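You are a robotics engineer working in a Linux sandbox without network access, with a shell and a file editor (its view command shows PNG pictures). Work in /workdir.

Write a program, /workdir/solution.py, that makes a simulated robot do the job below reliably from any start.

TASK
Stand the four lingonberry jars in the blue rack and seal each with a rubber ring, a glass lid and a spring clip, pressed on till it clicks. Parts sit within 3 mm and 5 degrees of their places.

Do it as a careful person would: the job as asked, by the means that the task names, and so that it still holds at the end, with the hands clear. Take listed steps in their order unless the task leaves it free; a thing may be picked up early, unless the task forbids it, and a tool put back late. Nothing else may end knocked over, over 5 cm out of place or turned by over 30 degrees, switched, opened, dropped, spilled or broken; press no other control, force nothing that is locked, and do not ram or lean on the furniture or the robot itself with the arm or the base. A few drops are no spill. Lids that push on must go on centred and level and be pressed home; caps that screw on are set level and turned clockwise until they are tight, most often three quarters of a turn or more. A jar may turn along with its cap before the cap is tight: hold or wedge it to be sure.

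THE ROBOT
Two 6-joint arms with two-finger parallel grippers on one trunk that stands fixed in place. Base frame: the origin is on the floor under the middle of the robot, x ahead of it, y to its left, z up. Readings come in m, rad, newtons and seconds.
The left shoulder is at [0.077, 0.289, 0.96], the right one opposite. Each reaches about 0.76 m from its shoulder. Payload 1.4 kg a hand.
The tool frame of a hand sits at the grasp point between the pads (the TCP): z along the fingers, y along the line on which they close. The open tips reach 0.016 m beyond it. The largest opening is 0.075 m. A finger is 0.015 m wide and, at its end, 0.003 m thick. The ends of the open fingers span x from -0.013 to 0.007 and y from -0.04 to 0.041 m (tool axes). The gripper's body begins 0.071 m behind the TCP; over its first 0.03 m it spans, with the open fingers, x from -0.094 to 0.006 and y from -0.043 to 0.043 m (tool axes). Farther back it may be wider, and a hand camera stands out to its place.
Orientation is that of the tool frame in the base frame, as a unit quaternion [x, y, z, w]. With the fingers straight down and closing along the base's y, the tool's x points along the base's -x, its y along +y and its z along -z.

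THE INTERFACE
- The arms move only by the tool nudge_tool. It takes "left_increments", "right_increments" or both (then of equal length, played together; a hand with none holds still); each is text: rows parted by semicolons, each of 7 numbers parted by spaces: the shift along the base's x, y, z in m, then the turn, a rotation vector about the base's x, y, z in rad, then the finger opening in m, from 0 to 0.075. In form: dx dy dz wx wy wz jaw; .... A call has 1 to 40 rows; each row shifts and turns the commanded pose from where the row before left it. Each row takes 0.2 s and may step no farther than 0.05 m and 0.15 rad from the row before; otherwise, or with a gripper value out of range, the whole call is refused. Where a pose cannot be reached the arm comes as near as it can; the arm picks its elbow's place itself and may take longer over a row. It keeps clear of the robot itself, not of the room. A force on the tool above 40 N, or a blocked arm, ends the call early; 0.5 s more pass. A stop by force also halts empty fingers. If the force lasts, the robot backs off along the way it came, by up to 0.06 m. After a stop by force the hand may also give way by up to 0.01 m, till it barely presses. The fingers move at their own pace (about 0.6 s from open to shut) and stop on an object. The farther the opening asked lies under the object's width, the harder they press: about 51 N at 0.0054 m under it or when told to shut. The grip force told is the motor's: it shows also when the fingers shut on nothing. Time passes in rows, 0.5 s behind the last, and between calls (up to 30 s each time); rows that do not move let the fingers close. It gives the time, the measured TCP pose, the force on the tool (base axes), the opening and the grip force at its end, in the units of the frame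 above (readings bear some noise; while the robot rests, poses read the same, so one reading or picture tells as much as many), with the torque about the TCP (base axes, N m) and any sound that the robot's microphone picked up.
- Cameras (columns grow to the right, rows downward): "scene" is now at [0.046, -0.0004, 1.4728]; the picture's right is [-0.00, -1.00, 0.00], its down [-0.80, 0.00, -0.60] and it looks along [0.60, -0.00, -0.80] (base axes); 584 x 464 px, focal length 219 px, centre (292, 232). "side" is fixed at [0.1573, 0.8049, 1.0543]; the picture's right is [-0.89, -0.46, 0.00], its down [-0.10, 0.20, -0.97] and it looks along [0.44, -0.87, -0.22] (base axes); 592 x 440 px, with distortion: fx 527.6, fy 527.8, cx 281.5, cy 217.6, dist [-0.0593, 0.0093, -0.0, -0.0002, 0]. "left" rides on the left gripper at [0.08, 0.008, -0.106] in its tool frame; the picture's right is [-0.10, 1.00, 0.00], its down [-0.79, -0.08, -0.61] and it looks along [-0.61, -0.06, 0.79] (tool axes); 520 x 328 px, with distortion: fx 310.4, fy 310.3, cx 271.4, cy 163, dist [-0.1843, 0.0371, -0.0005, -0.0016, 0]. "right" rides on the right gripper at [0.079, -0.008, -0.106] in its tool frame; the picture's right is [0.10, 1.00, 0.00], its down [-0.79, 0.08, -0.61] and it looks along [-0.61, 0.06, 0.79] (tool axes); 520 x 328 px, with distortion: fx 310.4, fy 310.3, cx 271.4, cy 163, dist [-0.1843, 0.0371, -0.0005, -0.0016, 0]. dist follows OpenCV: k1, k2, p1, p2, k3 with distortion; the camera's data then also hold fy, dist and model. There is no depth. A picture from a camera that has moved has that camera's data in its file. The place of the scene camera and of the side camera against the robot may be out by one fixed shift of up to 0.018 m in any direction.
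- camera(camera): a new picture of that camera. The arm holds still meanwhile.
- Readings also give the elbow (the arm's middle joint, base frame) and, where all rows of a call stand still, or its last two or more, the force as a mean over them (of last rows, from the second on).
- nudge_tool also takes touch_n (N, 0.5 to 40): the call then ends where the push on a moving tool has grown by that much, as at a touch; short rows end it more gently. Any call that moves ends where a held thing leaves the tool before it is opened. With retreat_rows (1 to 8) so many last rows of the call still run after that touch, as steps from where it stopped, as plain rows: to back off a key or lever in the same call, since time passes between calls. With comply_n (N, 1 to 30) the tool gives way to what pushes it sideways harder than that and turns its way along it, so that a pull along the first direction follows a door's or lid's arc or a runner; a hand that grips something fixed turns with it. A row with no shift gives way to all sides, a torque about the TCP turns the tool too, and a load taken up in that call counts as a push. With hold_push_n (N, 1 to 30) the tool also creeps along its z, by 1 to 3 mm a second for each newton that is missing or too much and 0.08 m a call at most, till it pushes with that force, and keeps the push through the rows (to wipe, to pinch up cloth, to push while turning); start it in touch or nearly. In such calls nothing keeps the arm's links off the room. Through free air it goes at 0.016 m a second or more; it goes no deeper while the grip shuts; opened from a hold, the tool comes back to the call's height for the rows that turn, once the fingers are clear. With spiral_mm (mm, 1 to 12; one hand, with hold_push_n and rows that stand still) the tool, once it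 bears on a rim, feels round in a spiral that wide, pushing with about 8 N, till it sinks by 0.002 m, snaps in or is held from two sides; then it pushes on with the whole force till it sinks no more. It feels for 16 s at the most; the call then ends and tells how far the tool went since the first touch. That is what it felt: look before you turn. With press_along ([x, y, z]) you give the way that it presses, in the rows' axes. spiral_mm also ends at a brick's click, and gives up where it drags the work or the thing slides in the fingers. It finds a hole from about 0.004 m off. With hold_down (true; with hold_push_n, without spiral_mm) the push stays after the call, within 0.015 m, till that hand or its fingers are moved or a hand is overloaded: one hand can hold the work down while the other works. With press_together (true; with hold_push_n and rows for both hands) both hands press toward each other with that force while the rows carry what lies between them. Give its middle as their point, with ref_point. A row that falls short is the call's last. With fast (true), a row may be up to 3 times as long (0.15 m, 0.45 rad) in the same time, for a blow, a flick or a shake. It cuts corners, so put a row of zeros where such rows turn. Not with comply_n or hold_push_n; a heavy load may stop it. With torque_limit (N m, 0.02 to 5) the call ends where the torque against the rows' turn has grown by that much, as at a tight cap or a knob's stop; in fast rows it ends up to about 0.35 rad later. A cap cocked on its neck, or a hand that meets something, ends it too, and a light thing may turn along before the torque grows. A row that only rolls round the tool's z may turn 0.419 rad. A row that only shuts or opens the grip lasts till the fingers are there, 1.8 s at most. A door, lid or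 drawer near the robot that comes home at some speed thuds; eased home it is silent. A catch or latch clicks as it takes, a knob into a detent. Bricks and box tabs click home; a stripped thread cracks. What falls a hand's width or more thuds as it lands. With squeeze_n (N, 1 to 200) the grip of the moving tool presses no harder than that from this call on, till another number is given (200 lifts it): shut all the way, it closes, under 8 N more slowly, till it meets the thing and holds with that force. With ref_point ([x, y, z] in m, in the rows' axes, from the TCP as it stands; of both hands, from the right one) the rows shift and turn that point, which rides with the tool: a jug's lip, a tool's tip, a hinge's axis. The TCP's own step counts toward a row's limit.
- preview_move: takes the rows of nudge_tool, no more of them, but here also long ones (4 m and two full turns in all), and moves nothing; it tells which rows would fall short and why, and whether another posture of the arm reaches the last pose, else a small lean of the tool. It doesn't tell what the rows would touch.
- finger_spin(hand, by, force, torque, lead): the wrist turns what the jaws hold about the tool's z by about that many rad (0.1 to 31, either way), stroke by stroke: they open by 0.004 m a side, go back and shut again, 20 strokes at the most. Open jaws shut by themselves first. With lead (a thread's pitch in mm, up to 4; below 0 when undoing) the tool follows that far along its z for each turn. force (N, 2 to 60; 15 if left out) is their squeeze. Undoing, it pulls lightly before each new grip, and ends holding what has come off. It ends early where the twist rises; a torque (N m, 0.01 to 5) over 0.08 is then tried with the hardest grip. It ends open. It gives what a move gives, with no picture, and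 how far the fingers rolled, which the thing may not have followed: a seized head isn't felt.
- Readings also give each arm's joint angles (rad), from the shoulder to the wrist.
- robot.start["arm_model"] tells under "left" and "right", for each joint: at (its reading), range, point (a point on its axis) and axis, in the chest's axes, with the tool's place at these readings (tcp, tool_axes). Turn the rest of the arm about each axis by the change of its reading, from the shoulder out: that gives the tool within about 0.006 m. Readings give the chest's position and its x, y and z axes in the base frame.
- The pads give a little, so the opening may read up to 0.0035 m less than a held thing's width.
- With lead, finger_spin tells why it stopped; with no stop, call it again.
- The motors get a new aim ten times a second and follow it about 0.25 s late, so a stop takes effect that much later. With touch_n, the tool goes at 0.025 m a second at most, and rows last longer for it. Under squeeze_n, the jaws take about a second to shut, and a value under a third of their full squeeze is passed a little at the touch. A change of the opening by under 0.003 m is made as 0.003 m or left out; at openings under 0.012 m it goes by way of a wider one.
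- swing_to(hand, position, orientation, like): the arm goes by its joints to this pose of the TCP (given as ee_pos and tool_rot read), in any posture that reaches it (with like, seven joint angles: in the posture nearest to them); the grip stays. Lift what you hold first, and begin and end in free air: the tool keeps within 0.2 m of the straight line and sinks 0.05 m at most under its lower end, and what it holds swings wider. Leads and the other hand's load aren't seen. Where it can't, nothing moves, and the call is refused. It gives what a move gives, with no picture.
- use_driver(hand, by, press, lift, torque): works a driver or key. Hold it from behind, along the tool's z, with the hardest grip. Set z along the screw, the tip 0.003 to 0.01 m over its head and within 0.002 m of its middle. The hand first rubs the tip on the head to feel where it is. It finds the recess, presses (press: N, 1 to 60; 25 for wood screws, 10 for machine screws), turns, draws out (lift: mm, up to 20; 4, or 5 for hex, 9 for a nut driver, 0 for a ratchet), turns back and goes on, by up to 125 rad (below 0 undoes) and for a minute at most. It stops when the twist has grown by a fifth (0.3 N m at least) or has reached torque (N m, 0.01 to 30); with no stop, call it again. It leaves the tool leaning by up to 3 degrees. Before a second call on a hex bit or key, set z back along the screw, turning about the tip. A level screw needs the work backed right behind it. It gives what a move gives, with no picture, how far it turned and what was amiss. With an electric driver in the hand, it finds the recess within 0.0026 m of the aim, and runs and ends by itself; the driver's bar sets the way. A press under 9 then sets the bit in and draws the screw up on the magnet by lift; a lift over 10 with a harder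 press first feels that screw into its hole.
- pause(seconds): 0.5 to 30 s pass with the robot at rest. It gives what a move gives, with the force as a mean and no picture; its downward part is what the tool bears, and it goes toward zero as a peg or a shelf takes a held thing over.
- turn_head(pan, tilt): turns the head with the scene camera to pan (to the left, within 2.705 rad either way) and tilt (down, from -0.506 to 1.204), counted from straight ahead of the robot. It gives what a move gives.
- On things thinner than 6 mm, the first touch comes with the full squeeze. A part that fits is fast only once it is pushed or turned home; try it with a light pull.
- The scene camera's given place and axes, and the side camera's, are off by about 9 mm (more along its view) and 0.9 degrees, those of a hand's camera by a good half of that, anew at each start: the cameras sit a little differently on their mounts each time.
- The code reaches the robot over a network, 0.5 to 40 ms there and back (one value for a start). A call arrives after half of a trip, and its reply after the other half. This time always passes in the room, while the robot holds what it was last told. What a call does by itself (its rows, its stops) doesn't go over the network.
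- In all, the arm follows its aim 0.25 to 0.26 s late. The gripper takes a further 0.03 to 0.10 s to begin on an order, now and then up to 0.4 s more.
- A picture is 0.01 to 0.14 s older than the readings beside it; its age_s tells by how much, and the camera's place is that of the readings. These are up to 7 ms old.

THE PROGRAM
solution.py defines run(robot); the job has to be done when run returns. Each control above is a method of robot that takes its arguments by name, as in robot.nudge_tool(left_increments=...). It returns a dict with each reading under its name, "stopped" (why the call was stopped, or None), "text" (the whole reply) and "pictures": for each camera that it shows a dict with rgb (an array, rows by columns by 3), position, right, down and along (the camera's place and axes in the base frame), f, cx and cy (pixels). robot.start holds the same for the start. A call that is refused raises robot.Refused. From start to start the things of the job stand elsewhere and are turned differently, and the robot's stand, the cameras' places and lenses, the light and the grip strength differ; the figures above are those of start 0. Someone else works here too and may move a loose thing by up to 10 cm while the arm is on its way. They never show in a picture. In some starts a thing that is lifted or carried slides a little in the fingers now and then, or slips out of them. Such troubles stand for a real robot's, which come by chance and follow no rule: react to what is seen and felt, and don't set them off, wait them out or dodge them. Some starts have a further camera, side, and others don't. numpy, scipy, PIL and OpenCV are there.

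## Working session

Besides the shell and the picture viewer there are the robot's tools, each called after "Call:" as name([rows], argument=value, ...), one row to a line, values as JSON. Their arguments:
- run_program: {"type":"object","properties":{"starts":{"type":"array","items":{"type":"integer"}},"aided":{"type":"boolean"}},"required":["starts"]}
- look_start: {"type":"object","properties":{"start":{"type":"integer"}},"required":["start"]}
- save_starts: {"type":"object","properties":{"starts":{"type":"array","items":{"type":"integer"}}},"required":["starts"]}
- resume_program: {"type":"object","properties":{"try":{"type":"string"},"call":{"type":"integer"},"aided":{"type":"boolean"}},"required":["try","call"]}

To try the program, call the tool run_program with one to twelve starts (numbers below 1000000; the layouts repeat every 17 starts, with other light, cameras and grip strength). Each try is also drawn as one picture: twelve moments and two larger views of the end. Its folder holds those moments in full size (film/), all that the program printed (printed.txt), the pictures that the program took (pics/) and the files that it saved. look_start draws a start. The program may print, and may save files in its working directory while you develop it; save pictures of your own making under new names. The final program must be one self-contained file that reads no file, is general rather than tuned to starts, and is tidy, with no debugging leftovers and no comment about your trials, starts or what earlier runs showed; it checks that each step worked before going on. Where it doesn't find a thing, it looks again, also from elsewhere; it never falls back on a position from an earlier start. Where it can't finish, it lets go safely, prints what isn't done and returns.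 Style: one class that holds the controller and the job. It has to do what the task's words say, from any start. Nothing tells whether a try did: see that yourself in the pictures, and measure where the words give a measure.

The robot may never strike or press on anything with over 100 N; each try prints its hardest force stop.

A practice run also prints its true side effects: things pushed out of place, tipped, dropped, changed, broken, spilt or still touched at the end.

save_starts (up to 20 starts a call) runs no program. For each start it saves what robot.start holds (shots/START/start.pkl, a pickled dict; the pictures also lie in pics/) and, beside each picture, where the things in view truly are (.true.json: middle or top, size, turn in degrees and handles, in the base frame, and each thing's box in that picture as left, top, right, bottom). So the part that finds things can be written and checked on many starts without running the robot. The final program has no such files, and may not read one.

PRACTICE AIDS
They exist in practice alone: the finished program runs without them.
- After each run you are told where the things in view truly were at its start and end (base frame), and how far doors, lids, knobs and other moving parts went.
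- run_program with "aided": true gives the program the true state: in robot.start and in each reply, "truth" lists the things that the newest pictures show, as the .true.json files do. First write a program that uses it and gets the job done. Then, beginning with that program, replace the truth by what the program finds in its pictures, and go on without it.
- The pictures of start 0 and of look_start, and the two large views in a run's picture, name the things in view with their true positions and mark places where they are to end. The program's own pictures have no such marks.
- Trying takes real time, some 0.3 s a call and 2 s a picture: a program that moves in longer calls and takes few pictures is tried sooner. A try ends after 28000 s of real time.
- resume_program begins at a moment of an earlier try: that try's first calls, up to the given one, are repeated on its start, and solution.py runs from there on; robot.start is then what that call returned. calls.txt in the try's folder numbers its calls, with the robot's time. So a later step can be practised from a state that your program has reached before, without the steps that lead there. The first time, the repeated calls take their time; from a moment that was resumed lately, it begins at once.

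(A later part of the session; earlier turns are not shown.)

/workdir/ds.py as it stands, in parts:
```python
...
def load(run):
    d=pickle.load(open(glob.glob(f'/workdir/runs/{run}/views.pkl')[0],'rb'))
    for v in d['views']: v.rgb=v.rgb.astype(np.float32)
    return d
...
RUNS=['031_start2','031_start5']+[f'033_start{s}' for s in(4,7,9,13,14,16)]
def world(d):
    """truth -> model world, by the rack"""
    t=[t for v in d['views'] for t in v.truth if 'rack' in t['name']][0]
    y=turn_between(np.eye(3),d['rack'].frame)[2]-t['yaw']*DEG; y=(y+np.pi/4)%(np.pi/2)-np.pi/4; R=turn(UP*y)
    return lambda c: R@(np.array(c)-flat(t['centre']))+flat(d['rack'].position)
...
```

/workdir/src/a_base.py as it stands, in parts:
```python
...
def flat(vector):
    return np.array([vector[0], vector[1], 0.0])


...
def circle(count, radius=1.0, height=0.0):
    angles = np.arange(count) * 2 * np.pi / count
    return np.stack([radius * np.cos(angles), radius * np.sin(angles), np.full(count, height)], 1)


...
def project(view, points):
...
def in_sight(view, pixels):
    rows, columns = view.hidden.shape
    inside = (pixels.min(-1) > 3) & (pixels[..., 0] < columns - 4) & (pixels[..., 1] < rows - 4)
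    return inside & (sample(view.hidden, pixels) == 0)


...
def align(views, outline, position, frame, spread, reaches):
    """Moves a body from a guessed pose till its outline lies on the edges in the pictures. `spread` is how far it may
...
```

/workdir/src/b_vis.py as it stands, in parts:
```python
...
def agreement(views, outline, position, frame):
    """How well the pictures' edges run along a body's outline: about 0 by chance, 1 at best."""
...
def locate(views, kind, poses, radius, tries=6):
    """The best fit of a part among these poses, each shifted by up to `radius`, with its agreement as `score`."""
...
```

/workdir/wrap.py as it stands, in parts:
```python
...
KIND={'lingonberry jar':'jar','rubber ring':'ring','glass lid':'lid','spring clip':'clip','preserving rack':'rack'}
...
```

```bash
cd /workdir && cat src/b_vis.py && cat src/c_arm.py
```

```text
# ---------------------------------------------------------------- finding things

def blue_disc(view, near, within):
    """The middle of the blue patch that best matches the rack's plate, or None."""
    blue = (blueness(cv2.GaussianBlur(view.rgb, (0, 0), 1)) > 0.15) & (view.hidden == 0)
    blue = cv2.morphologyEx(cv2.morphologyEx(blue.astype(np.uint8), cv2.MORPH_OPEN, np.ones((3, 3))),
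                            cv2.MORPH_CLOSE, np.ones((5, 5)))
    options = []
    for pixels in blobs(blue, 400):
        rim = on_level(view, cv2.convexHull(pixels.astype(np.int32))[:, 0], PLATE)[:, :2].astype(np.float32)
        middle, radius = cv2.minEnclosingCircle(rim / MM)
        middle = np.r_[np.array(middle) * MM, PLATE]
        mismatch = abs(radius * MM / PLATE_RADIUS - 1) + abs(cv2.contourArea(rim) / (np.pi * PLATE_RADIUS ** 2) - 1)
        if apart(middle, near) < within and mismatch < 0.7:
            options.append((mismatch + apart(middle, near), middle))
    return min(options, key=lambda option: option[0])[1] if options else None


def find_rack(view, near):
    """The full pose of the empty rack in a picture whose own pose is still rough, or None."""
    middle = blue_disc(view, near, 0.15)
    if middle is None:
        return None
    plate = align([view], plate_outline, middle, np.eye(3), [0.02] * 3 + [0.05, 0.05, 0.001], (20, 12, 8, 5))
    rims = np.vstack([well + circle(24, (RIM_INNER + RIM_OUTER) / 2, RIM_HEIGHT) for well in well_places()])
    blurred = blueness(cv2.GaussianBlur(view.rgb, (0, 0), 2))
    frames = [plate.frame @ turn(UP * yaw) for yaw in np.arange(-45, 45, 3) * DEG]
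    frame = min(frames, key=lambda frame: sample(blurred, project(view, plate.position + rims @ frame.T)).mean())
    found = align([view], rack_outline, plate.position, frame, [0.02] * 3 + [0.1] * 3, (10, 7, 5, 3, 2, 2))
    return found if found.fit > 0.55 and found.seen > 150 else None


def edge_field(view):
    """For each pixel, the direction of its edge as a doubled angle, scaled from 0 (no edge) to 1 (a clear one)."""
    if not hasattr(view, "field"):
        levels = np.log(view.rgb + 15)
        grey = levels.mean(2, keepdims=True)
        bands = np.dstack([cv2.GaussianBlur(grey, (0, 0), 0.8), 2 * cv2.GaussianBlur(levels - grey, (0, 0), 1.1)])
        across, down = cv2.Sobel(bands, -1, 1, 0), cv2.Sobel(bands, -1, 0, 1)
        power = (across ** 2 + down ** 2).sum(2)
        field = np.dstack([(across ** 2 - down ** 2).sum(2), 2 * (across * down).sum(2)])
        view.field = field / (power + 3 * np.median(power[view.hidden == 0]) + 1e-4)[..., None]
    return view.field * (view.hidden == 0)[..., None]


def template(view, outline, position, frame):
    """A body's outline in a picture: its pixels, and what the edge field should be there."""
    curves = outline((view.origin - position) @ frame)
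    points, tangents = np.vstack([curve[0] for curve in curves]), np.vstack([curve[1] for curve in curves])
    pixels = project(view, position + points @ frame.T)
    along = unit(project(view, position + (points + 1e-4 * unit(tangents)) @ frame.T) - pixels)
    return pixels, np.stack([along[:, 1] ** 2 - along[:, 0] ** 2, -2 * along[:, 0] * along[:, 1]], 1)


def agreement(views, outline, position, frame):
    """How well the pictures' edges run along a body's outline: about 0 by chance, 1 at best."""
    total, count = 0.0, 0.0
    for view in views:
        pixels, wanted = template(view, outline, position, frame)
        seen = in_sight(view, pixels)
        total += (sample(edge_field(view), pixels) * wanted)[seen].sum()
        count += seen.sum() + 0.3 * (~seen).sum()
    return total / count


def slide_over(view, outline, poses, radius):
    """Shifts the outline of each pose over the picture. Gives (agreement, position, frame) at its best shift, best first."""
    pad = 200
    field = cv2.copyMakeBorder(cv2.GaussianBlur(edge_field(view), (0, 0), 1), pad, pad, pad, pad, cv2.BORDER_CONSTANT)
    found = []
    for position, frame in poses:
        middle = position + frame[:, 2] * 0.02
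        reach = int(min(radius * view.focal[0] / np.linalg.norm(middle - view.origin), 80)) + 1
        pixels, wanted = template(view, outline, position, frame)
        scores = np.zeros((2 * reach + 1, 2 * reach + 1), np.float32)
        for (column, row), weights in zip(pixels.round().astype(int) + pad - reach, wanted.astype(np.float32)):
            patch = field[max(row, 0):row + len(scores), max(column, 0):column + len(scores)]
            if patch.shape[:2] == scores.shape:
                scores += patch @ weights
        shift = np.array(np.unravel_index(scores.argmax(), scores.shape))[::-1] - reach
        moved = on_level(view, project(view, middle) + shift, middle[2]) - middle
        found.append((scores.max() / len(pixels), position + moved, frame))
    return sorted(found, key=lambda option: -option[0])


def resting_poses(kind, place):
    """The ways in which a part may rest near this place: level, astride a board's edge, or on its side."""
    place = flat(place)
    if kind == "ring":
        return [(place + UP * height, np.eye(3)) for height in (ON_PUCK, BOARD, TABLE)]
    lean = {"jar": 14, "lid": 17, "clip": 12}[kind] * DEG
    stances = [(place + UP * height, np.eye(3)) for height in (BOARD, TABLE)]
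    stances += [(place + UP * (TABLE + 0.007), turn(axis * lean)) for axis in circle(8 if kind == "lid" else 6)]
    if kind == "clip":
        return [(position, frame @ turn(UP * yaw)) for position, frame in stances for yaw in np.arange(0, 120, 10) * DEG]
    if kind == "jar":
        stances = [(place + UP * position[2] - flat(frame[:, 2]) * 0.06, frame) for position, frame in stances]
        stances += [(place + UP * (TABLE + 0.029) - flat(axis) * 0.036, tilt_to(unit(axis + UP * 0.04))) for axis in circle(30)]
    return stances


def locate(views, kind, poses, radius, tries=6):
    """The best fit of a part among these poses, each shifted by up to `radius`, with its agreement as `score`."""
    best = None
    for _, position, frame in slide_over(views[-1], OUTLINE[kind], poses, radius)[:tries]:
        spin = 0.1 if kind == "clip" else 0.001
        found = align(views, OUTLINE[kind], position, frame, [0.005] * 3 + [0.1, 0.1, max(spin, 0.1 * (frame[2, 2] < 0.5))],
                      (4, 3, 2, 2))
        found.kind, found.score = kind, agreement(views, OUTLINE[kind], found.position, found.frame)
        if best is None or found.score > best.score:
            best = found
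    return best


# ---------------------------------------------------------------- the controller and the job

class Preserver:
    def __init__(self, robot):
        self.robot = robot
        self.reading = robot.start
        self.heard = ""
        self.rack = None
        self.rack_sightings = []
        self.things = []
        self.arms = [self.make_arm("left", 1), self.make_arm("right", -1)]

    def make_arm(self, name, side):
        arm = Record(name=name, side=side, flaws=np.zeros(15), bias=np.zeros(6), jaw=OPEN, load=None)
        position, frame = arm.command = arm.aim = self.measured(arm)
        view = make_view(self.robot.start["pictures"][name])
        arm.mount = (view.origin - position) @ frame, frame.T @ view.axes
        return arm

    # ------------------------------------------------------------ moving

    def measured(self, arm):
        return np.array(self.reading[arm.name + "_ee_pos"]), from_quaternion(self.reading[arm.name + "_tool_rot"])

    def joints(self, arm):
        return inverse(arm.side, *self.measured(arm))[0]

    def pose(self, arm):
        """Where the tool truly is, as far as the arm's flaws are known."""
        return true_pose(arm.side, self.joints(arm), arm.flaws)

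    def opening(self, arm):
        return self.reading[arm.name + "_gripper_width"]

    def motor_angles(self, arm, position, frame):
        q = inverse(arm.side, position - arm.flaws[12:], frame)[0]
        return q - joint_errors(arm.side, q, arm.flaws)

    def slack(self, arm, position, frame):
        """How far, in about rad, a pose lies within the arm's reach; below zero it lies outside."""
        q, stretch = inverse(arm.side, position - arm.flaws[12:], frame)
        q = q - joint_errors(arm.side, q, arm.flaws)
        to_stretch = min(q[2], np.pi) - FOREARM_BEND - 0.3 if stretch > 0 else -1
        return min(np.min(q - JOINT_LOW) - 0.04, np.min(JOINT_HIGH - q) - 0.04, to_stretch)

    def send(self, arm, targets, jaws=None, **options):
        """Plays one row for each set of motor angles. Tells whether all of them ran."""
        rows = []
        position, frame = arm.command
        for q, jaw in zip(targets, jaws or [arm.jaw] * len(targets)):
            new_position, new_frame = forward(arm.side, q)
            step = np.r_[new_position - position, turn_between(frame, new_frame)]
            parts = int(max(np.linalg.norm(step[:3]) / 0.049, np.linalg.norm(step[3:]) / 0.148)) + 1
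            rows += [" ".join(f"{value:.6f}" for value in (*step / parts, jaw))] * parts
            position, frame, arm.jaw = new_position, new_frame, jaw
        for first in range(0, len(rows), 40):
            self.reading = self.robot.nudge_tool(**{arm.name + "_increments": ";".join(rows[first:first + 40])}, **options)
            self.heard += "".join(line for line in self.reading["text"].splitlines() if line.startswith("heard"))
            if self.reading["stopped"] or "out of reach" in self.reading["text"]:
                arm.command, arm.aim = self.measured(arm), self.pose(arm)
                return False
        arm.command = position, frame
        return True

    def grip(self, arm, jaw, force=200):
        return self.send(arm, [inverse(arm.side, *arm.command)[0]], [jaw], squeeze_n=force)

    def line(self, arm, position, frame, step):
        """Motor angles along the straight line from the present aim to a new one."""
        start, start_frame = arm.aim
        rotation = turn_between(start_frame, frame)
        count = int(max(np.linalg.norm(position - start) / step, np.linalg.norm(rotation) / 0.08)) + 1
        arm.aim = position, frame
        return [self.motor_angles(arm, start + (position - start) * share, turn(rotation * share) @ start_frame)
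                for share in np.arange(1, count + 1) / count]

    def glide(self, arm, position, frame=None, step=0.005, settle=True):
        """A precise straight move. A small dither keeps the joints from sticking. In free air it then fades out, and
        what is left between aim and reading is made up for in later moves."""
        path = self.line(arm, position, arm.aim[1] if frame is None else frame, step)
        goal, shake = path[-1], dither(arm.side, path[-1])
        sizes = [1.15] * len(path) + list(FADE if settle else FADE[-2:]) + [0]
        path += [goal] * (len(sizes) - len(path))
        done = self.send(arm, [q + arm.bias + shake * size * (-1) ** i for i, (q, size) in enumerate(zip(path, sizes))])
        if done and settle:
            arm.bias = np.clip(arm.bias + 0.8 * (goal - self.joints(arm)), -0.04, 0.04)
        return done

    def pushed(self, arm, path):
        """The path from the present reading, with each moving joint led by its dead band."""
        lead = np.abs(dither(arm.side, path[0])) * np.clip((path[-1] - path[0]) / 0.002, -1, 1)
        return [q + arm.bias + 0.8 * lead for q in path[1:]]

    def slide(self, arm, shift, step=0.015):
        """A smooth straight move without dither."""
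        start = self.motor_angles(arm, *arm.aim)
        return self.send(arm, self.pushed(arm, [start] + self.line(arm, arm.aim[0] + shift, arm.aim[1], step)))

    def sweep(self, arm, poses):
        """Motor angles through these poses, even in the joints and short enough for one row each."""
        corners = [self.motor_angles(arm, *pose) for pose in poses]
        path = []
        for first, second in zip(corners, corners[1:]):
            (start, start_frame), (end, end_frame) = forward(arm.side, first), forward(arm.side, second)
            count = int(max(np.linalg.norm(end - start) / 0.035, np.linalg.norm(turn_between(start_frame, end_frame)) / 0.13,
                            np.abs(second - first).max() / 0.13)) + 1
            path += [first + (second - first) * i / count for i in range(1, count + 1)]
        return path

    def raised(self, arm, pose, height):
        """The pose lifted to at least this height, and drawn toward the arm's own circle as far as needed."""
        position, frame = pose
        position = flat(position) + UP * max(position[2], height)
        outward = unit(flat(position - shoulder(arm.side)))
        inward = outward * np.sign(apart(position, shoulder(arm.side)) - 0.3)
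        for back in np.arange(0, 0.15, 0.01):
            if self.slack(arm, position - inward * back, frame) > 0:
                return position - inward * back, frame
        return pose

    def travel(self, arm, position, frame):
        """A quick move through free air, as low as the things on the table allow."""
        start, goal = arm.aim, (position, frame)
        obstacles = self.obstacles()
        wanted = min([0.025] + [self.room(arm, *pose, obstacles) - 0.002 for pose in (start, goal)])
        options = []
        for height in np.arange(min(start[0][2], position[2]), 1.01, 0.015).tolist() + [1.01]:
            corners = [start, self.raised(arm, start, height), self.raised(arm, goal, height), goal]
            path = self.sweep(arm, corners)
            poses = [true_pose(arm.side, q, arm.flaws) for q in path]
            room = min(self.room(arm, *pose, obstacles)
                       - min(0.025, wanted + 0.5 * min(apart(pose[0], start[0]), apart(pose[0], position)))
                       for pose in poses)
            options.append((room, path))
            if room >= 0:
                break
        arm.aim = goal
        path = max(options, key=lambda option: option[0])[1]
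        return self.send(arm, [q + arm.bias for q in path])

    def park(self, arm):
        position = np.array([0.27, 0.46 * arm.side, 0.99])
        self.travel(arm, position, hand_frame(bearing(arm.side, position), 0))

    # ------------------------------------------------------------ room for the hand

    def obstacles(self, without=None):
        """Upright cylinders (x, y, radius, top) that the hand has to keep clear of."""
        found = [(0, 0, 9, BOARD)] + [(*shoulder(arm.side)[:2], 0.065, 1.05) for arm in self.arms]
        if self.rack:
            found.append((*self.rack.position[:2], PLATE_RADIUS, PLATE + 0.034))
        held = [arm.load.thing for arm in self.arms if arm.load]
        for thing in self.things:
            if thing is not without and not any(thing is other for other in held):
                points = thing.position + BODY[thing.kind] @ thing.frame.T
                middle = points.mean(0)
                found.append((*middle[:2], np.linalg.norm((points - middle)[:, :2], axis=1).max(), points[:, 2].max()))
        return np.array(found)

    def room(self, arm, position, frame, obstacles, opening=None):
        """The least gap between the hand, with its load, and the obstacles or the robot's own base plate."""
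        points = [HAND] + finger_points(arm.jaw if opening is None else opening)
        if arm.load:
            points.append(arm.load.position + BODY[arm.load.thing.kind] @ arm.load.frame.T)
        points = position + np.vstack(points) @ frame.T
        beside = np.linalg.norm(points[:, None, :2] - obstacles[:, :2], axis=2) - obstacles[:, 2]
        gaps = np.maximum(beside, points[:, 2:] - obstacles[:, 3])
        return min(gaps.min(), np.maximum(points[:, 0] - BASE_FRONT, points[:, 2] - BASE_TOP).min())

    # ------------------------------------------------------------ looking

    def picture(self, arm):
        """A picture of the hand's camera, placed in the room by the arm's true pose."""
        view = make_view(self.robot.camera(camera=arm.name)["pictures"][arm.name])
        view.joints, view.opening = self.joints(arm), self.opening(arm)
        return self.placed(arm, view)

    def placed(self, arm, view):
        position, frame = view.tool = true_pose(arm.side, view.joints, arm.flaws)
        view.origin, view.axes = position + frame @ arm.mount[0], frame @ arm.mount[1]
        view.hidden = np.zeros_like(view.hidden)
        for points in finger_points(view.opening) + [PALM]:
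            paint(view.hidden, view, position + points @ frame.T)
        view.hidden = cv2.dilate(view.hidden, np.ones((9, 9), np.uint8))
        return view

    def vantage(self, arm, target, distance, yaw, lean):
        """The pose from which the target shows above the fingertips in the hand's picture."""
        frame = hand_frame(bearing(arm.side, target) + yaw, lean)
        origin, axes = arm.mount
        return target - frame @ (origin + distance * unit(axes[:, 2] - 0.22 * axes[:, 1])), frame

    def look_at(self, arm, target, distance, yaw=0.0, lean=0.0, lowest=0.86):
        """Takes a picture of a place, from as near to the wished yaw and lean as the arm can get."""
        options = []
        obstacles = self.obstacles()
        for more_yaw in np.arange(-90, 91, 15) * DEG:
            for more_lean in np.arange(-30, 41, 5) * DEG:
                for farther in (0, 0.03, 0.06, 0.1):
                    position, frame = self.vantage(arm, target, distance + farther, yaw + more_yaw, lean + more_lean)
                    cost = abs(more_yaw) + 2 * abs(more_lean) + 8 * farther
                    if position[2] >= lowest and self.slack(arm, position, frame) > 0:
                        options.append((cost, position, frame))
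        for _, position, frame in sorted(options, key=lambda option: option[0]):
            eye = position + frame @ arm.mount[0]
            edge = eye[0] + (target[0] - 0.05 - eye[0]) * max(eye[2] - BASE_TOP, 0) / (eye[2] - target[2])
            if edge > BASE_FRONT and self.room(arm, position, frame, obstacles) > 0.03:
                self.travel(arm, position, frame)
                self.grip(arm, arm.jaw)
                return self.picture(arm)
        return None

    # ------------------------------------------------------------ calibration

    def find_fingers(self, arm, views):
        """Finds how the camera truly sits on the hand, from where the open fingers show."""
        view = changed(views[0], rgb=np.max([view.rgb for view in views], 0), origin=arm.mount[0], axes=arm.mount[1],
                       hidden=np.zeros_like(views[0].hidden))
        found = align([view], finger_outline(OPEN), np.zeros(3), np.eye(3), [0.008] * 6, (40, 30, 20, 14, 8, 5, 3, 2, 2))
        if found.fit > 0.6:
            arm.mount = (view.origin - found.position) @ found.frame, found.frame.T @ view.axes
        return found.fit > 0.6

    def calibrate(self):
        """Fits both arms' flaws, and the rack's place, to all sightings of the rack."""
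        def rack_pose(x):
            return np.array([x[30], x[31], PLATE]), turn(UP * x[32])

        def residual(x):
            rack, rack_frame = rack_pose(x)
            errors = []
            for arm, q, offset, relative in self.rack_sightings:
                position, frame = true_pose(arm.side, q, x[:15] if arm.side > 0 else x[15:30])
                camera = frame @ arm.mount[1]
                seen = turn(UP * round(turn_between(camera @ relative, rack_frame)[2] / (np.pi / 2)) * np.pi / 2)
                seen = seen @ camera @ relative
                errors += [(position + frame @ arm.mount[0] + camera @ offset - rack) / MM,
                           np.cross(rack_frame.T, seen.T).sum(0) / 2 / 0.004]
            return np.concatenate(errors)

        spread = np.r_[np.tile([0.03] * 6 + [0.05] * 6 + [0.005] * 3, 2), 1, 1, 1]
        x = np.r_[self.arms[0].flaws, self.arms[1].flaws, self.rack.position[:2], turn_between(np.eye(3), self.rack.frame)[2]]
        for scale in (30, 5, 1, 1):
            x = solve(residual, x, spread, scale, 1)
        self.rack.position, self.rack.frame = rack_pose(x)
        for arm, flaws in zip(self.arms, (x[:15], x[15:30])):
            aim = self.motor_angles(arm, *arm.aim)
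            arm.flaws = flaws
            arm.aim = true_pose(arm.side, aim, flaws)

    def learn_arm(self, arm):
        """Looks at the rack from several postures to learn how far the arm truly lies from its readings."""
        fingers_found, views, count = False, [], 0
        postures = [(0, 0, 0.33), (45, -10, 0.3), (-45, 10, 0.3), (0, 25, 0.33), (0, -15, 0.3), (20, 10, 0.36), (-20, 0, 0.36)]
        for yaw, lean, distance in postures:
            view = self.look_at(arm, self.rack.position, distance, yaw * DEG, lean * DEG, 0.88 if count else 0.92)
            if view is None:
                continue
            views.append(view)
            if len(views) <= 3 or not fingers_found:
                fingers_found = self.find_fingers(arm, views)
            found = find_rack(self.placed(arm, view), self.rack.position)
            if found:
                if not self.rack_sightings:
                    self.rack.frame = turn(UP * turn_between(np.eye(3), found.frame)[2])
                self.rack_sightings.append((arm, view.joints, (found.position - view.origin) @ view.axes,
                                            view.axes.T @ found.frame))
                self.calibrate()
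                count += 1
            if count >= 4 and fingers_found:
                return True
        return count >= 2 and fingers_found

    def spot_rack(self):
        """Finds the rack's rough place with the head's camera."""
        for pan, tilt in ((0, 1.05), (0.3, 1.2), (-0.3, 1.2), (0, 0.85)):
            self.reading = self.robot.turn_head(pan=pan, tilt=tilt)
            middle = blue_disc(make_view(self.robot.camera(camera="scene")["pictures"]["scene"]), X * 0.4, 0.45)
            if middle is not None:
                self.rack = Record(position=middle, frame=np.eye(3))
                return True
        return False
```

```bash
cd /workdir && cat wrap.py ds.py t1.py mont.py build.sh last.sh; ls; ls src runs
```

```text
"""development wrapper: logs calls, views and truth"""
import pickle, time, numpy as np, job
from job import *
np.set_printoptions(precision=4,suppress=True,linewidth=190)
class Rec:
    def __init__(s,robot): s._r=robot; s.start=robot.start; s.Refused=robot.Refused; s.n=0; s.truth={}; s.note(robot.start)
    def note(s,r):
        if r.get('truth'): s.now=r['truth']
    def __getattr__(s,name):
        if name=='now': return []
        f=getattr(s._r,name)
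        def g(**k):
            r=f(**k); s.n+=1; s.note(r); return r
        return g
KIND={'lingonberry jar':'jar','rubber ring':'ring','glass lid':'lid','spring clip':'clip','preserving rack':'rack'}
class Dev(Preserver):
    def __init__(s,robot):
        s.out=open('out.txt','w'); s.views=[]; s.tag=''; s.t0=time.time(); super().__init__(Rec(robot))
    def say(s,*a): print(f"[{s.robot.n} {s.reading['time_s']:.0f}s]",*a,file=s.out,flush=True)
    def picture(s,arm):
        v=super().picture(arm); v.arm=arm.name; v.tag=s.tag; v.truth=s.robot.now; v.call=s.robot.n; s.views.append(v); return v
    def send(s,arm,*a,**k):
        ok=super().send(arm,*a,**k)
        odd=[l for l in s.reading['text'].split('\n') if not l.startswith(('left_','right_','time','chest','head','left joints','right joints'))]
        if odd: s.say('  !',arm.name,[o[:150] for o in odd])
        return ok
    def save(s):
        V=[changed(v,rgb=v.rgb.astype(np.uint8)) for v in s.views]
        pickle.dump(dict(views=V,arms=s.arms,rack=s.rack,things=s.things,sightings=s.rack_sightings),open('views.pkl','wb')); s.say('real',round(time.time()-s.t0))
import sys,glob; sys.path.insert(0,'/workdir')
from wrap import *
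from mont import mont
def load(run):
    d=pickle.load(open(glob.glob(f'/workdir/runs/{run}/views.pkl')[0],'rb'))
    for v in d['views']: v.rgb=v.rgb.astype(np.float32)
    return d
def img(v,s=1,crop=None,sets=(),text=''):
    im=cv2.resize(v.rgb[...,::-1].astype(np.uint8),None,fx=s,fy=s,interpolation=cv2.INTER_CUBIC if s>1 else cv2.INTER_AREA)
    for uv,col in sets:
        for p in uv:
            if np.all(np.abs(p)<3000): cv2.circle(im,(int(round((p[0]+.5)*s-.5)),int(round((p[1]+.5)*s-.5))),1 if s>=3 else 0,col,-1)
    if crop is not None:
        x0,y0,x1,y1=[int(c*s) for c in crop]; im=cv2.copyMakeBorder(im,2000,2000,2000,2000,0)[y0+2000:y1+2000,x0+2000:x1+2000].copy()
    if text: cv2.putText(im,text,(3,12),0,.42,(0,0,0),3); cv2.putText(im,text,(3,12),0,.42,(0,255,255),1)
    return im
RUNS=['031_start2','031_start5']+[f'033_start{s}' for s in(4,7,9,13,14,16)]
def world(d):
    """truth -> model world, by the rack"""
    t=[t for v in d['views'] for t in v.truth if 'rack' in t['name']][0]
    y=turn_between(np.eye(3),d['rack'].frame)[2]-t['yaw']*DEG; y=(y+np.pi/4)%(np.pi/2)-np.pi/4; R=turn(UP*y)
    return lambda c: R@(np.array(c)-flat(t['centre']))+flat(d['rack'].position)
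def closeups(kind):
    for r in RUNS:
        d=load(r); W=world(d)
        for v in d['views']:
            if isinstance(v.tag,dict) and KIND[v.tag['name']]==kind: yield r,v,v.tag,W(v.tag['centre'])
def box(v,c,half):
    u=project(v,c); return (u[0]-half,u[1]-half,u[0]+half,u[1]+half)
def rect(v,o,ex,ey,half=.05,s=8):
    a=np.arange(-half*1000*s,half*1000*s)/s/1000; P=o+a[None,:,None]*ex-a[:,None,None]*ey
    im=cv2.remap(v.rgb,project(v,P).astype(np.float32),None,cv2.INTER_CUBIC); im=np.clip(im/np.percentile(im,97),0,1)**.9*255; im=im[...,::-1].astype(np.uint8).copy(); n=len(a)
    for k in range(-int(half*100),int(half*100)+1):
        u=int(n/2+k*10*s); cv2.line(im,(u,0),(u,8),(0,0,0)); cv2.line(im,(0,u),(8,u),(0,0,0)); cv2.putText(im,str(k*10),(u-8,20),0,.35,(0,0,0)); cv2.putText(im,str(-k*10),(10,u+4),0,.35,(0,0,0))
        for j in range(-int(half*100),int(half*100)+1): cv2.circle(im,(u,int(n/2+j*10*s)),1,(255,255,0),-1)
    return im
HT={'jar':.0365,'ring':.0015,'lid':.0065,'clip':.0225}
def draw(v,f,s=1.5,half=78,text='',outline=None):
    px,_=template(v,outline or OUTLINE[f.kind],f.position,f.frame)
    return img(v,s,box(v,f.position+f.frame[:,2]*HT[f.kind],half),[(px,(255,255,0))],text)
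from ds import *
kind=sys.argv[1]; ims=[]; out=[]; t0=time.time()
for r,v,t,c in closeups(kind):
    f=locate([v],kind,resting_poses(kind,c),.025); m=f.position+f.frame[:,2]*HT[kind]; tilt=angle_between(UP,f.frame[:,2])/DEG
    e=(m-c)*1e3; ims.append(draw(v,f,1.5 if kind!='jar' else 1.25,78 if kind!='jar' else 95,f"{r[9:]} s{f.score:.2f} t{tilt:.0f}/{t['tilt']} z{e[2]:.1f}")); out.append((v,f,t,c))
print(time.time()-t0); mont(ims,8); pickle.dump(out,open(f'/tmp/{kind}.pkl','wb'))
import sys,cv2,numpy as np
def mont(ims,cols,fn='/workdir/v/a.png'):
    H=max(i.shape[0] for i in ims); W=max(i.shape[1] for i in ims)
    ims=[cv2.copyMakeBorder(i,0,H-i.shape[0],0,W-i.shape[1],cv2.BORDER_CONSTANT) for i in ims]
    while len(ims)%cols: ims.append(np.zeros_like(ims[0]))
    cv2.imwrite(fn,np.vstack([np.hstack(ims[i:i+cols]) for i in range(0,len(ims),cols)]))
if __name__=='__main__':
    # mont.py cols scale x0,y0,x1,y1|- files...
    cols=int(sys.argv[1]); s=float(sys.argv[2]); ims=[]
    for f in sys.argv[4:]:
        im=cv2.imread(f)
        if sys.argv[3]!='-': x0,y0,x1,y1=map(int,sys.argv[3].split(',')); im=im[y0:y1,x0:x1]
        im=cv2.resize(im,None,fx=s,fy=s,interpolation=cv2.INTER_CUBIC if s>1 else cv2.INTER_AREA)
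        cv2.putText(im,f.split('/')[-1][:-4],(3,12),0,.45,(0,255,255),1); ims.append(im)
    mont(ims,cols)
#!/bin/bash
cd /workdir; cat src/a_base.py src/b_vis.py src/c_arm.py $(ls src/d_*.py 2>/dev/null) > job.py; python3 -m py_compile job.py
#!/bin/bash
# last.sh npics [cols scale crop]
cd /workdir; d=$(ls -d runs/* | tail -1); cut -c1-190 $d/out.txt; python3 mont.py ${2:-3} ${3:-2} ${4:-100,0,420,220} $(ls $d/pics/*_{left,right}.png 2>/dev/null| grep -v /000_ | sort | tail -$1)
__pycache__
an1.py
an2.py
an3.py
build.sh
cal0.pkl
cal0.py
cal1.py
cal2.pkl
cal2.py
ck
dev.py
dev2.py
dev3.py
ds.py
fing0.py
job.py
kin0.py
kin1.py
last.sh
lay.py
m1.py
mont.py
pics
plt.py
runs
shots
solution.py
src
start0
t0.py
t1.py
up.py
v
vis0.py
wrap.py
runs:
002_start1
003_start0
004_start0
005_start0
005_start1
006_start0
007_start0
008_start0
009_start2
010_start2
011_start0
012_start0
013_start0
014_start0
015_start0
016_start0
017_start0
018_start0
019_start0
020_start0
021_start0
022_start0
023_start0
024_start0
025_start0
026_start0
027_start0
028_start1
029_start1
030_start1
031_start2
031_start5
032_start5
033_start13
033_start14
033_start16
033_start4
033_start7
033_start9

src:
a_base.py
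b_vis.py
c_arm.py
```

```bash
cd /workdir && ./build.sh && cat solution.py && nproc && python3 t1.py jar && cp v/a.png v/jar.png && python3 t1.py lid && cp v/a.png v/lid.png && python3 t1.py ring && cp v/a.png v/ring.png
```

```text
import sys; sys.path.insert(0,'/workdir')
from wrap import *
def run(robot):
    b=Dev(robot)
    try:
        for a in b.arms: b.park(a)
        b.say('rack',b.spot_rack(),b.rack.position); T={(t['name'],tuple(t['centre'])):t for t in robot.start['truth']+b.robot.now}.values()
        for a in b.arms:
            b.tag='rack'; n=len(b.views); ok=b.learn_arm(a); b.say('learn',ok,len(b.views)-n,len(b.rack_sightings),b.rack.position,(a.flaws*1e3).round(0),a.mount[0])
            for v in b.views[n:]: b.placed(a,v)
            b.things=[Record(kind=KIND[t['name']],position=np.array(t['centre'])-UP*t['size'][2]/2,frame=np.eye(3),t=t) for t in T if 'rack' not in t['name']]
            b.tag='survey'
            for dx,dy in((-.08,.33),(.03,.38),(.14,.3)): b.look_at(a,np.array([max(.26,b.rack.position[0]+dx),b.rack.position[1]+dy*a.side,.746]),.36,0,-15*DEG,.9)
            for t in sorted(b.things,key=lambda t:t.position[0]):
                if (t.position[1]-b.rack.position[1])*a.side<0: continue
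                top=t.position+UP*t.t['size'][2]*.8; b.tag=t.t
                lean=np.random.uniform(0,25)*DEG; yaw=np.random.uniform(-40,40)*DEG
                v=b.look_at(a,top,np.random.uniform(.16,.20),yaw,lean,.8)
            b.park(a)
        b.say([t['centre'] for t in T if 'rack' in t['name']])
    finally: b.save()
2
7.463481903076172
2.8265187740325928
1.8157813549041748
```

View /workdir/v/jar.png

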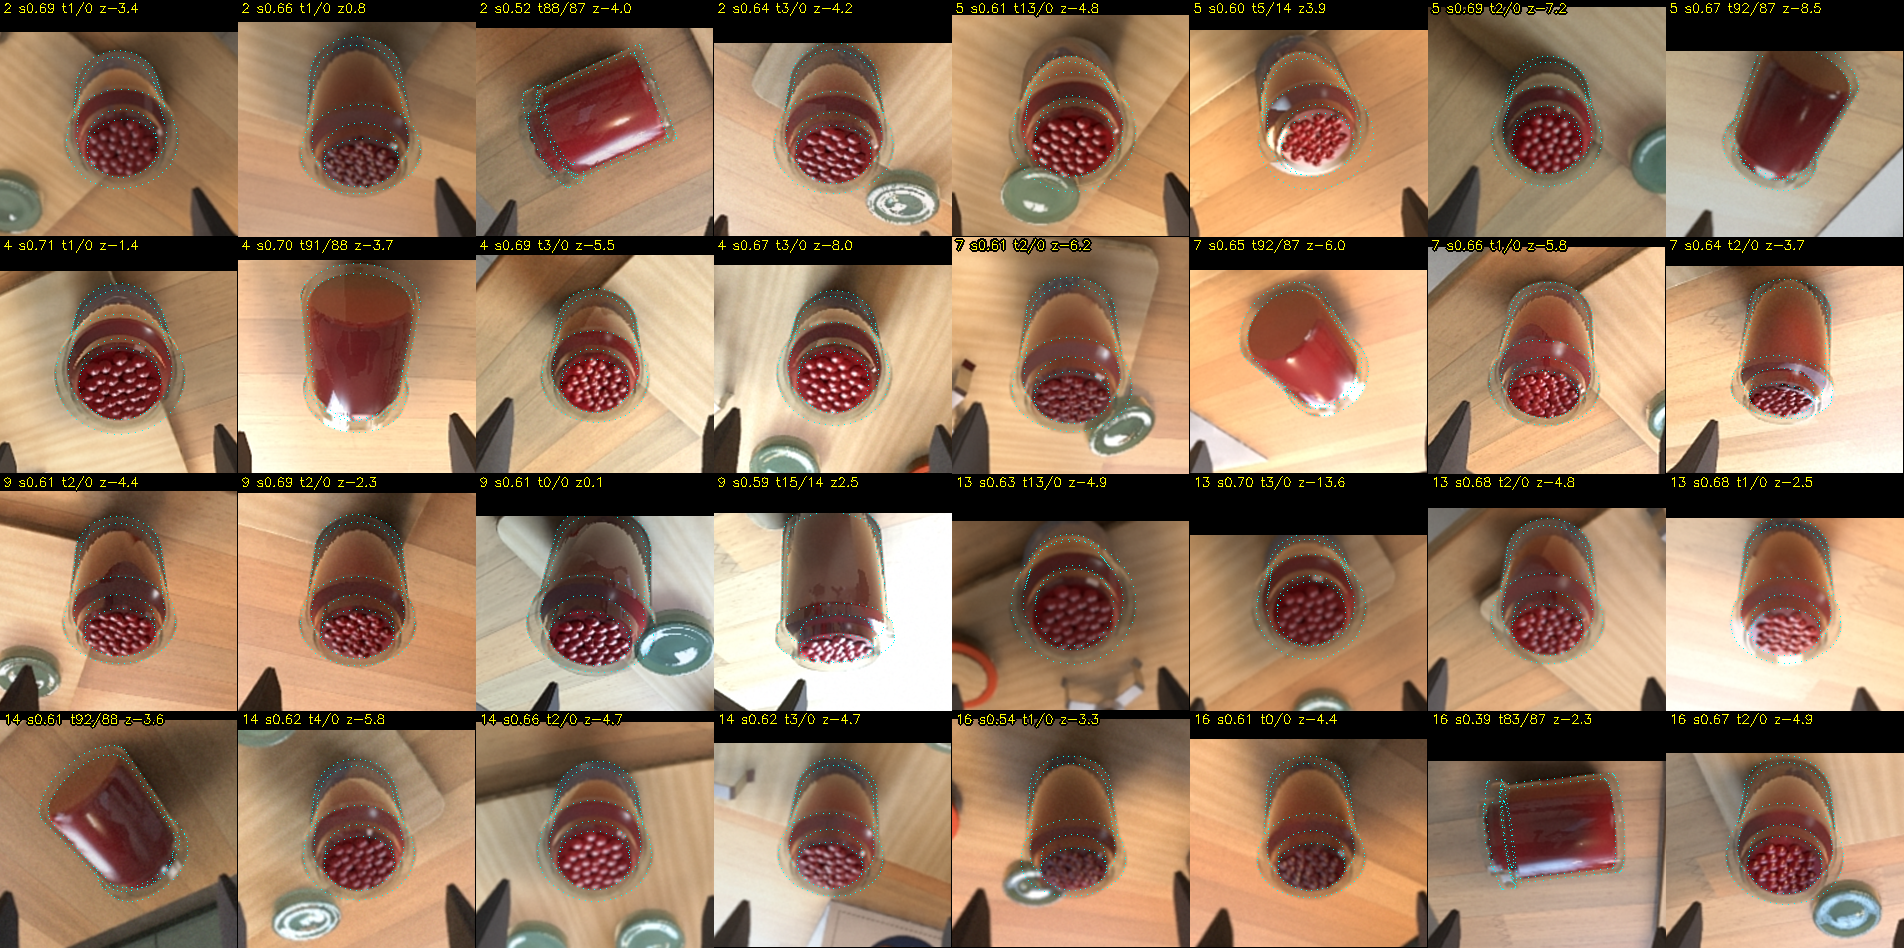

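View /workdir/start0/pics/000_scene.png

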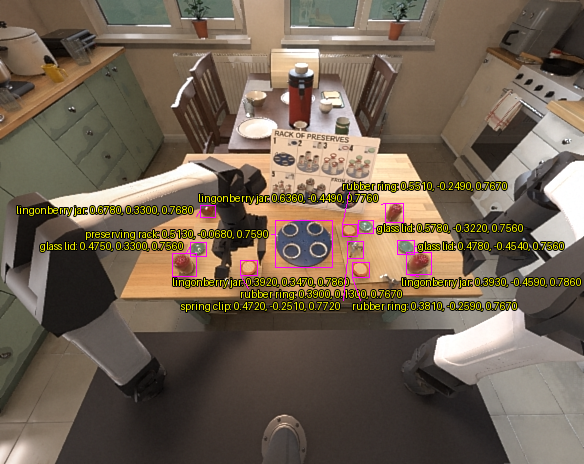

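View /workdir/v/lid.png

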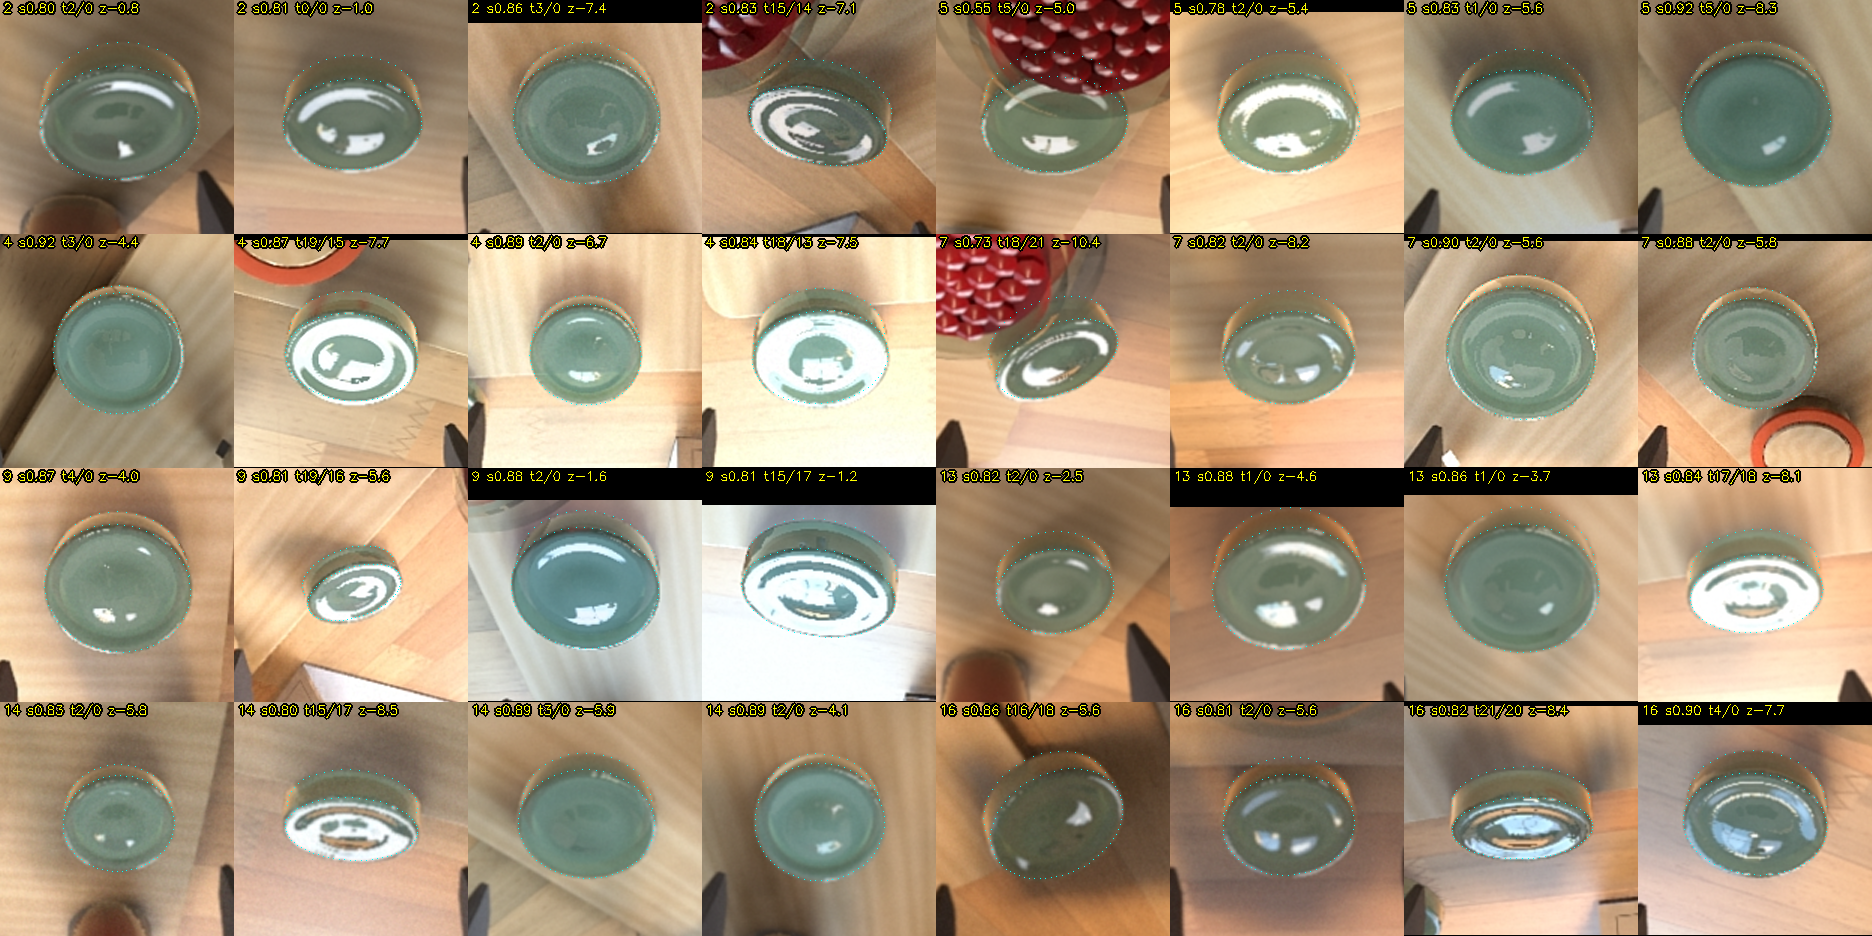

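View /workdir/v/ring.png

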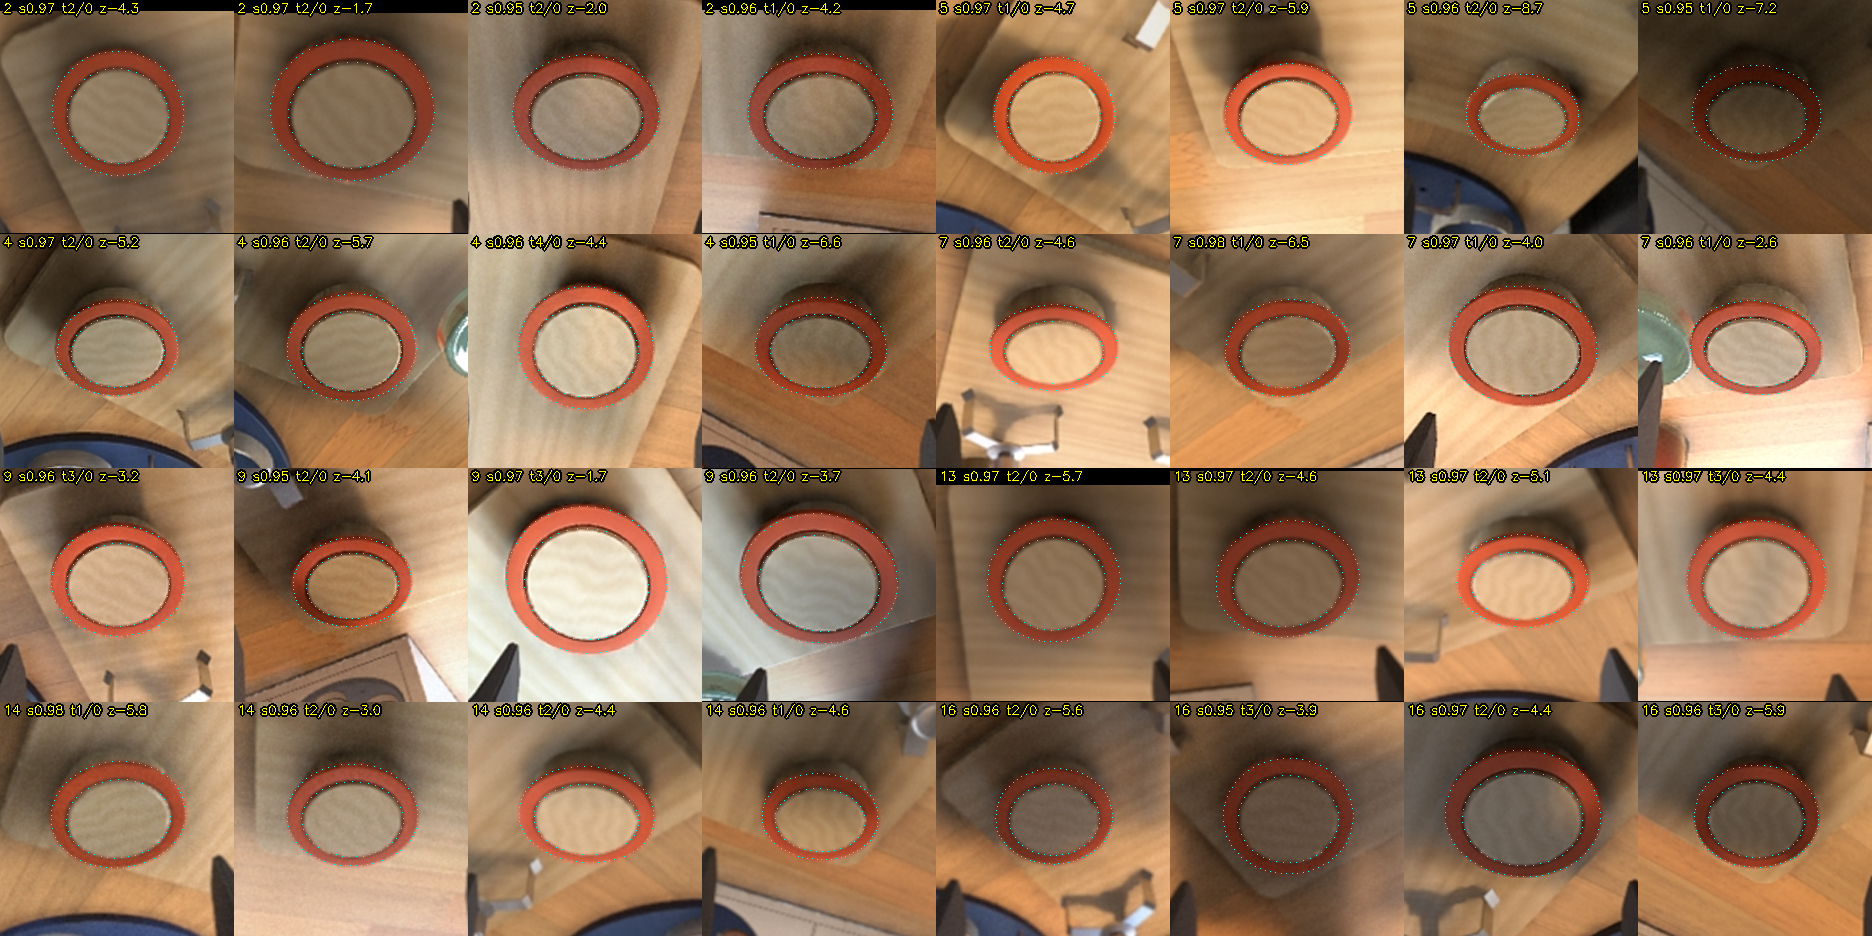

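```bash
cd /workdir && cat > t2.py <<'E'
from ds import *
# z error against camera height, rings in all views
rows=[]
for r in RUNS:
    d=load(r); W=world(d)
    T=[v.tag for v in d['views'] if isinstance(v.tag,dict)]
    for v in d['views']:
        for t in T:
            if KIND[t['name']]!='ring': continue
            c=W(t['centre']); u=project(v,c+circle(8,.035))
            if not in_sight(v,u).all() or (c-v.origin)@v.axes[:,2]<.05: continue
            f=locate([v],'ring',[(flat(c)+UP*ON_PUCK,np.eye(3))],.015)
            f=align([v],ring_outline,f.position,f.frame,[.02]*3+[.1,.1,.001],(2,2,2))
            if agreement([v],ring_outline,f.position,f.frame)<.85: continue
            e=(f.position+UP*.0015-c)
            rows.append((RUNS.index(r),v.origin[2]-c[2],np.linalg.norm(c-v.origin),*e,v.arm=='left',0 if v.tag=='rack' else 1 if v.tag=='survey' else 2))
R=np.array(rows)
for k in range(3):
    m=R[:,7]==k; print(k,m.sum(),R[m,1:3].mean(0),(R[m,3:6].mean(0)*1e3).round(1),(R[m,3:6].std(0)*1e3).round(1))
A=np.c_[R[:,1],np.ones(len(R))]; print(np.linalg.lstsq(A,R[:,5],rcond=None)[0])
E
python3 t2.py
```

```text
0 70 [0.2344 0.3905] [ 5.6  1.5 -7.5] [4.8 8.6 2.4]
1 34 [0.2989 0.3716] [-0.7  0.2 -9.8] [5.5 3.7 2.6]
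2 70 [0.1685 0.2522] [ 2.   1.2 -5.9] [5.1 3.6 2.6]
[-0.0295 -0.0008]
```

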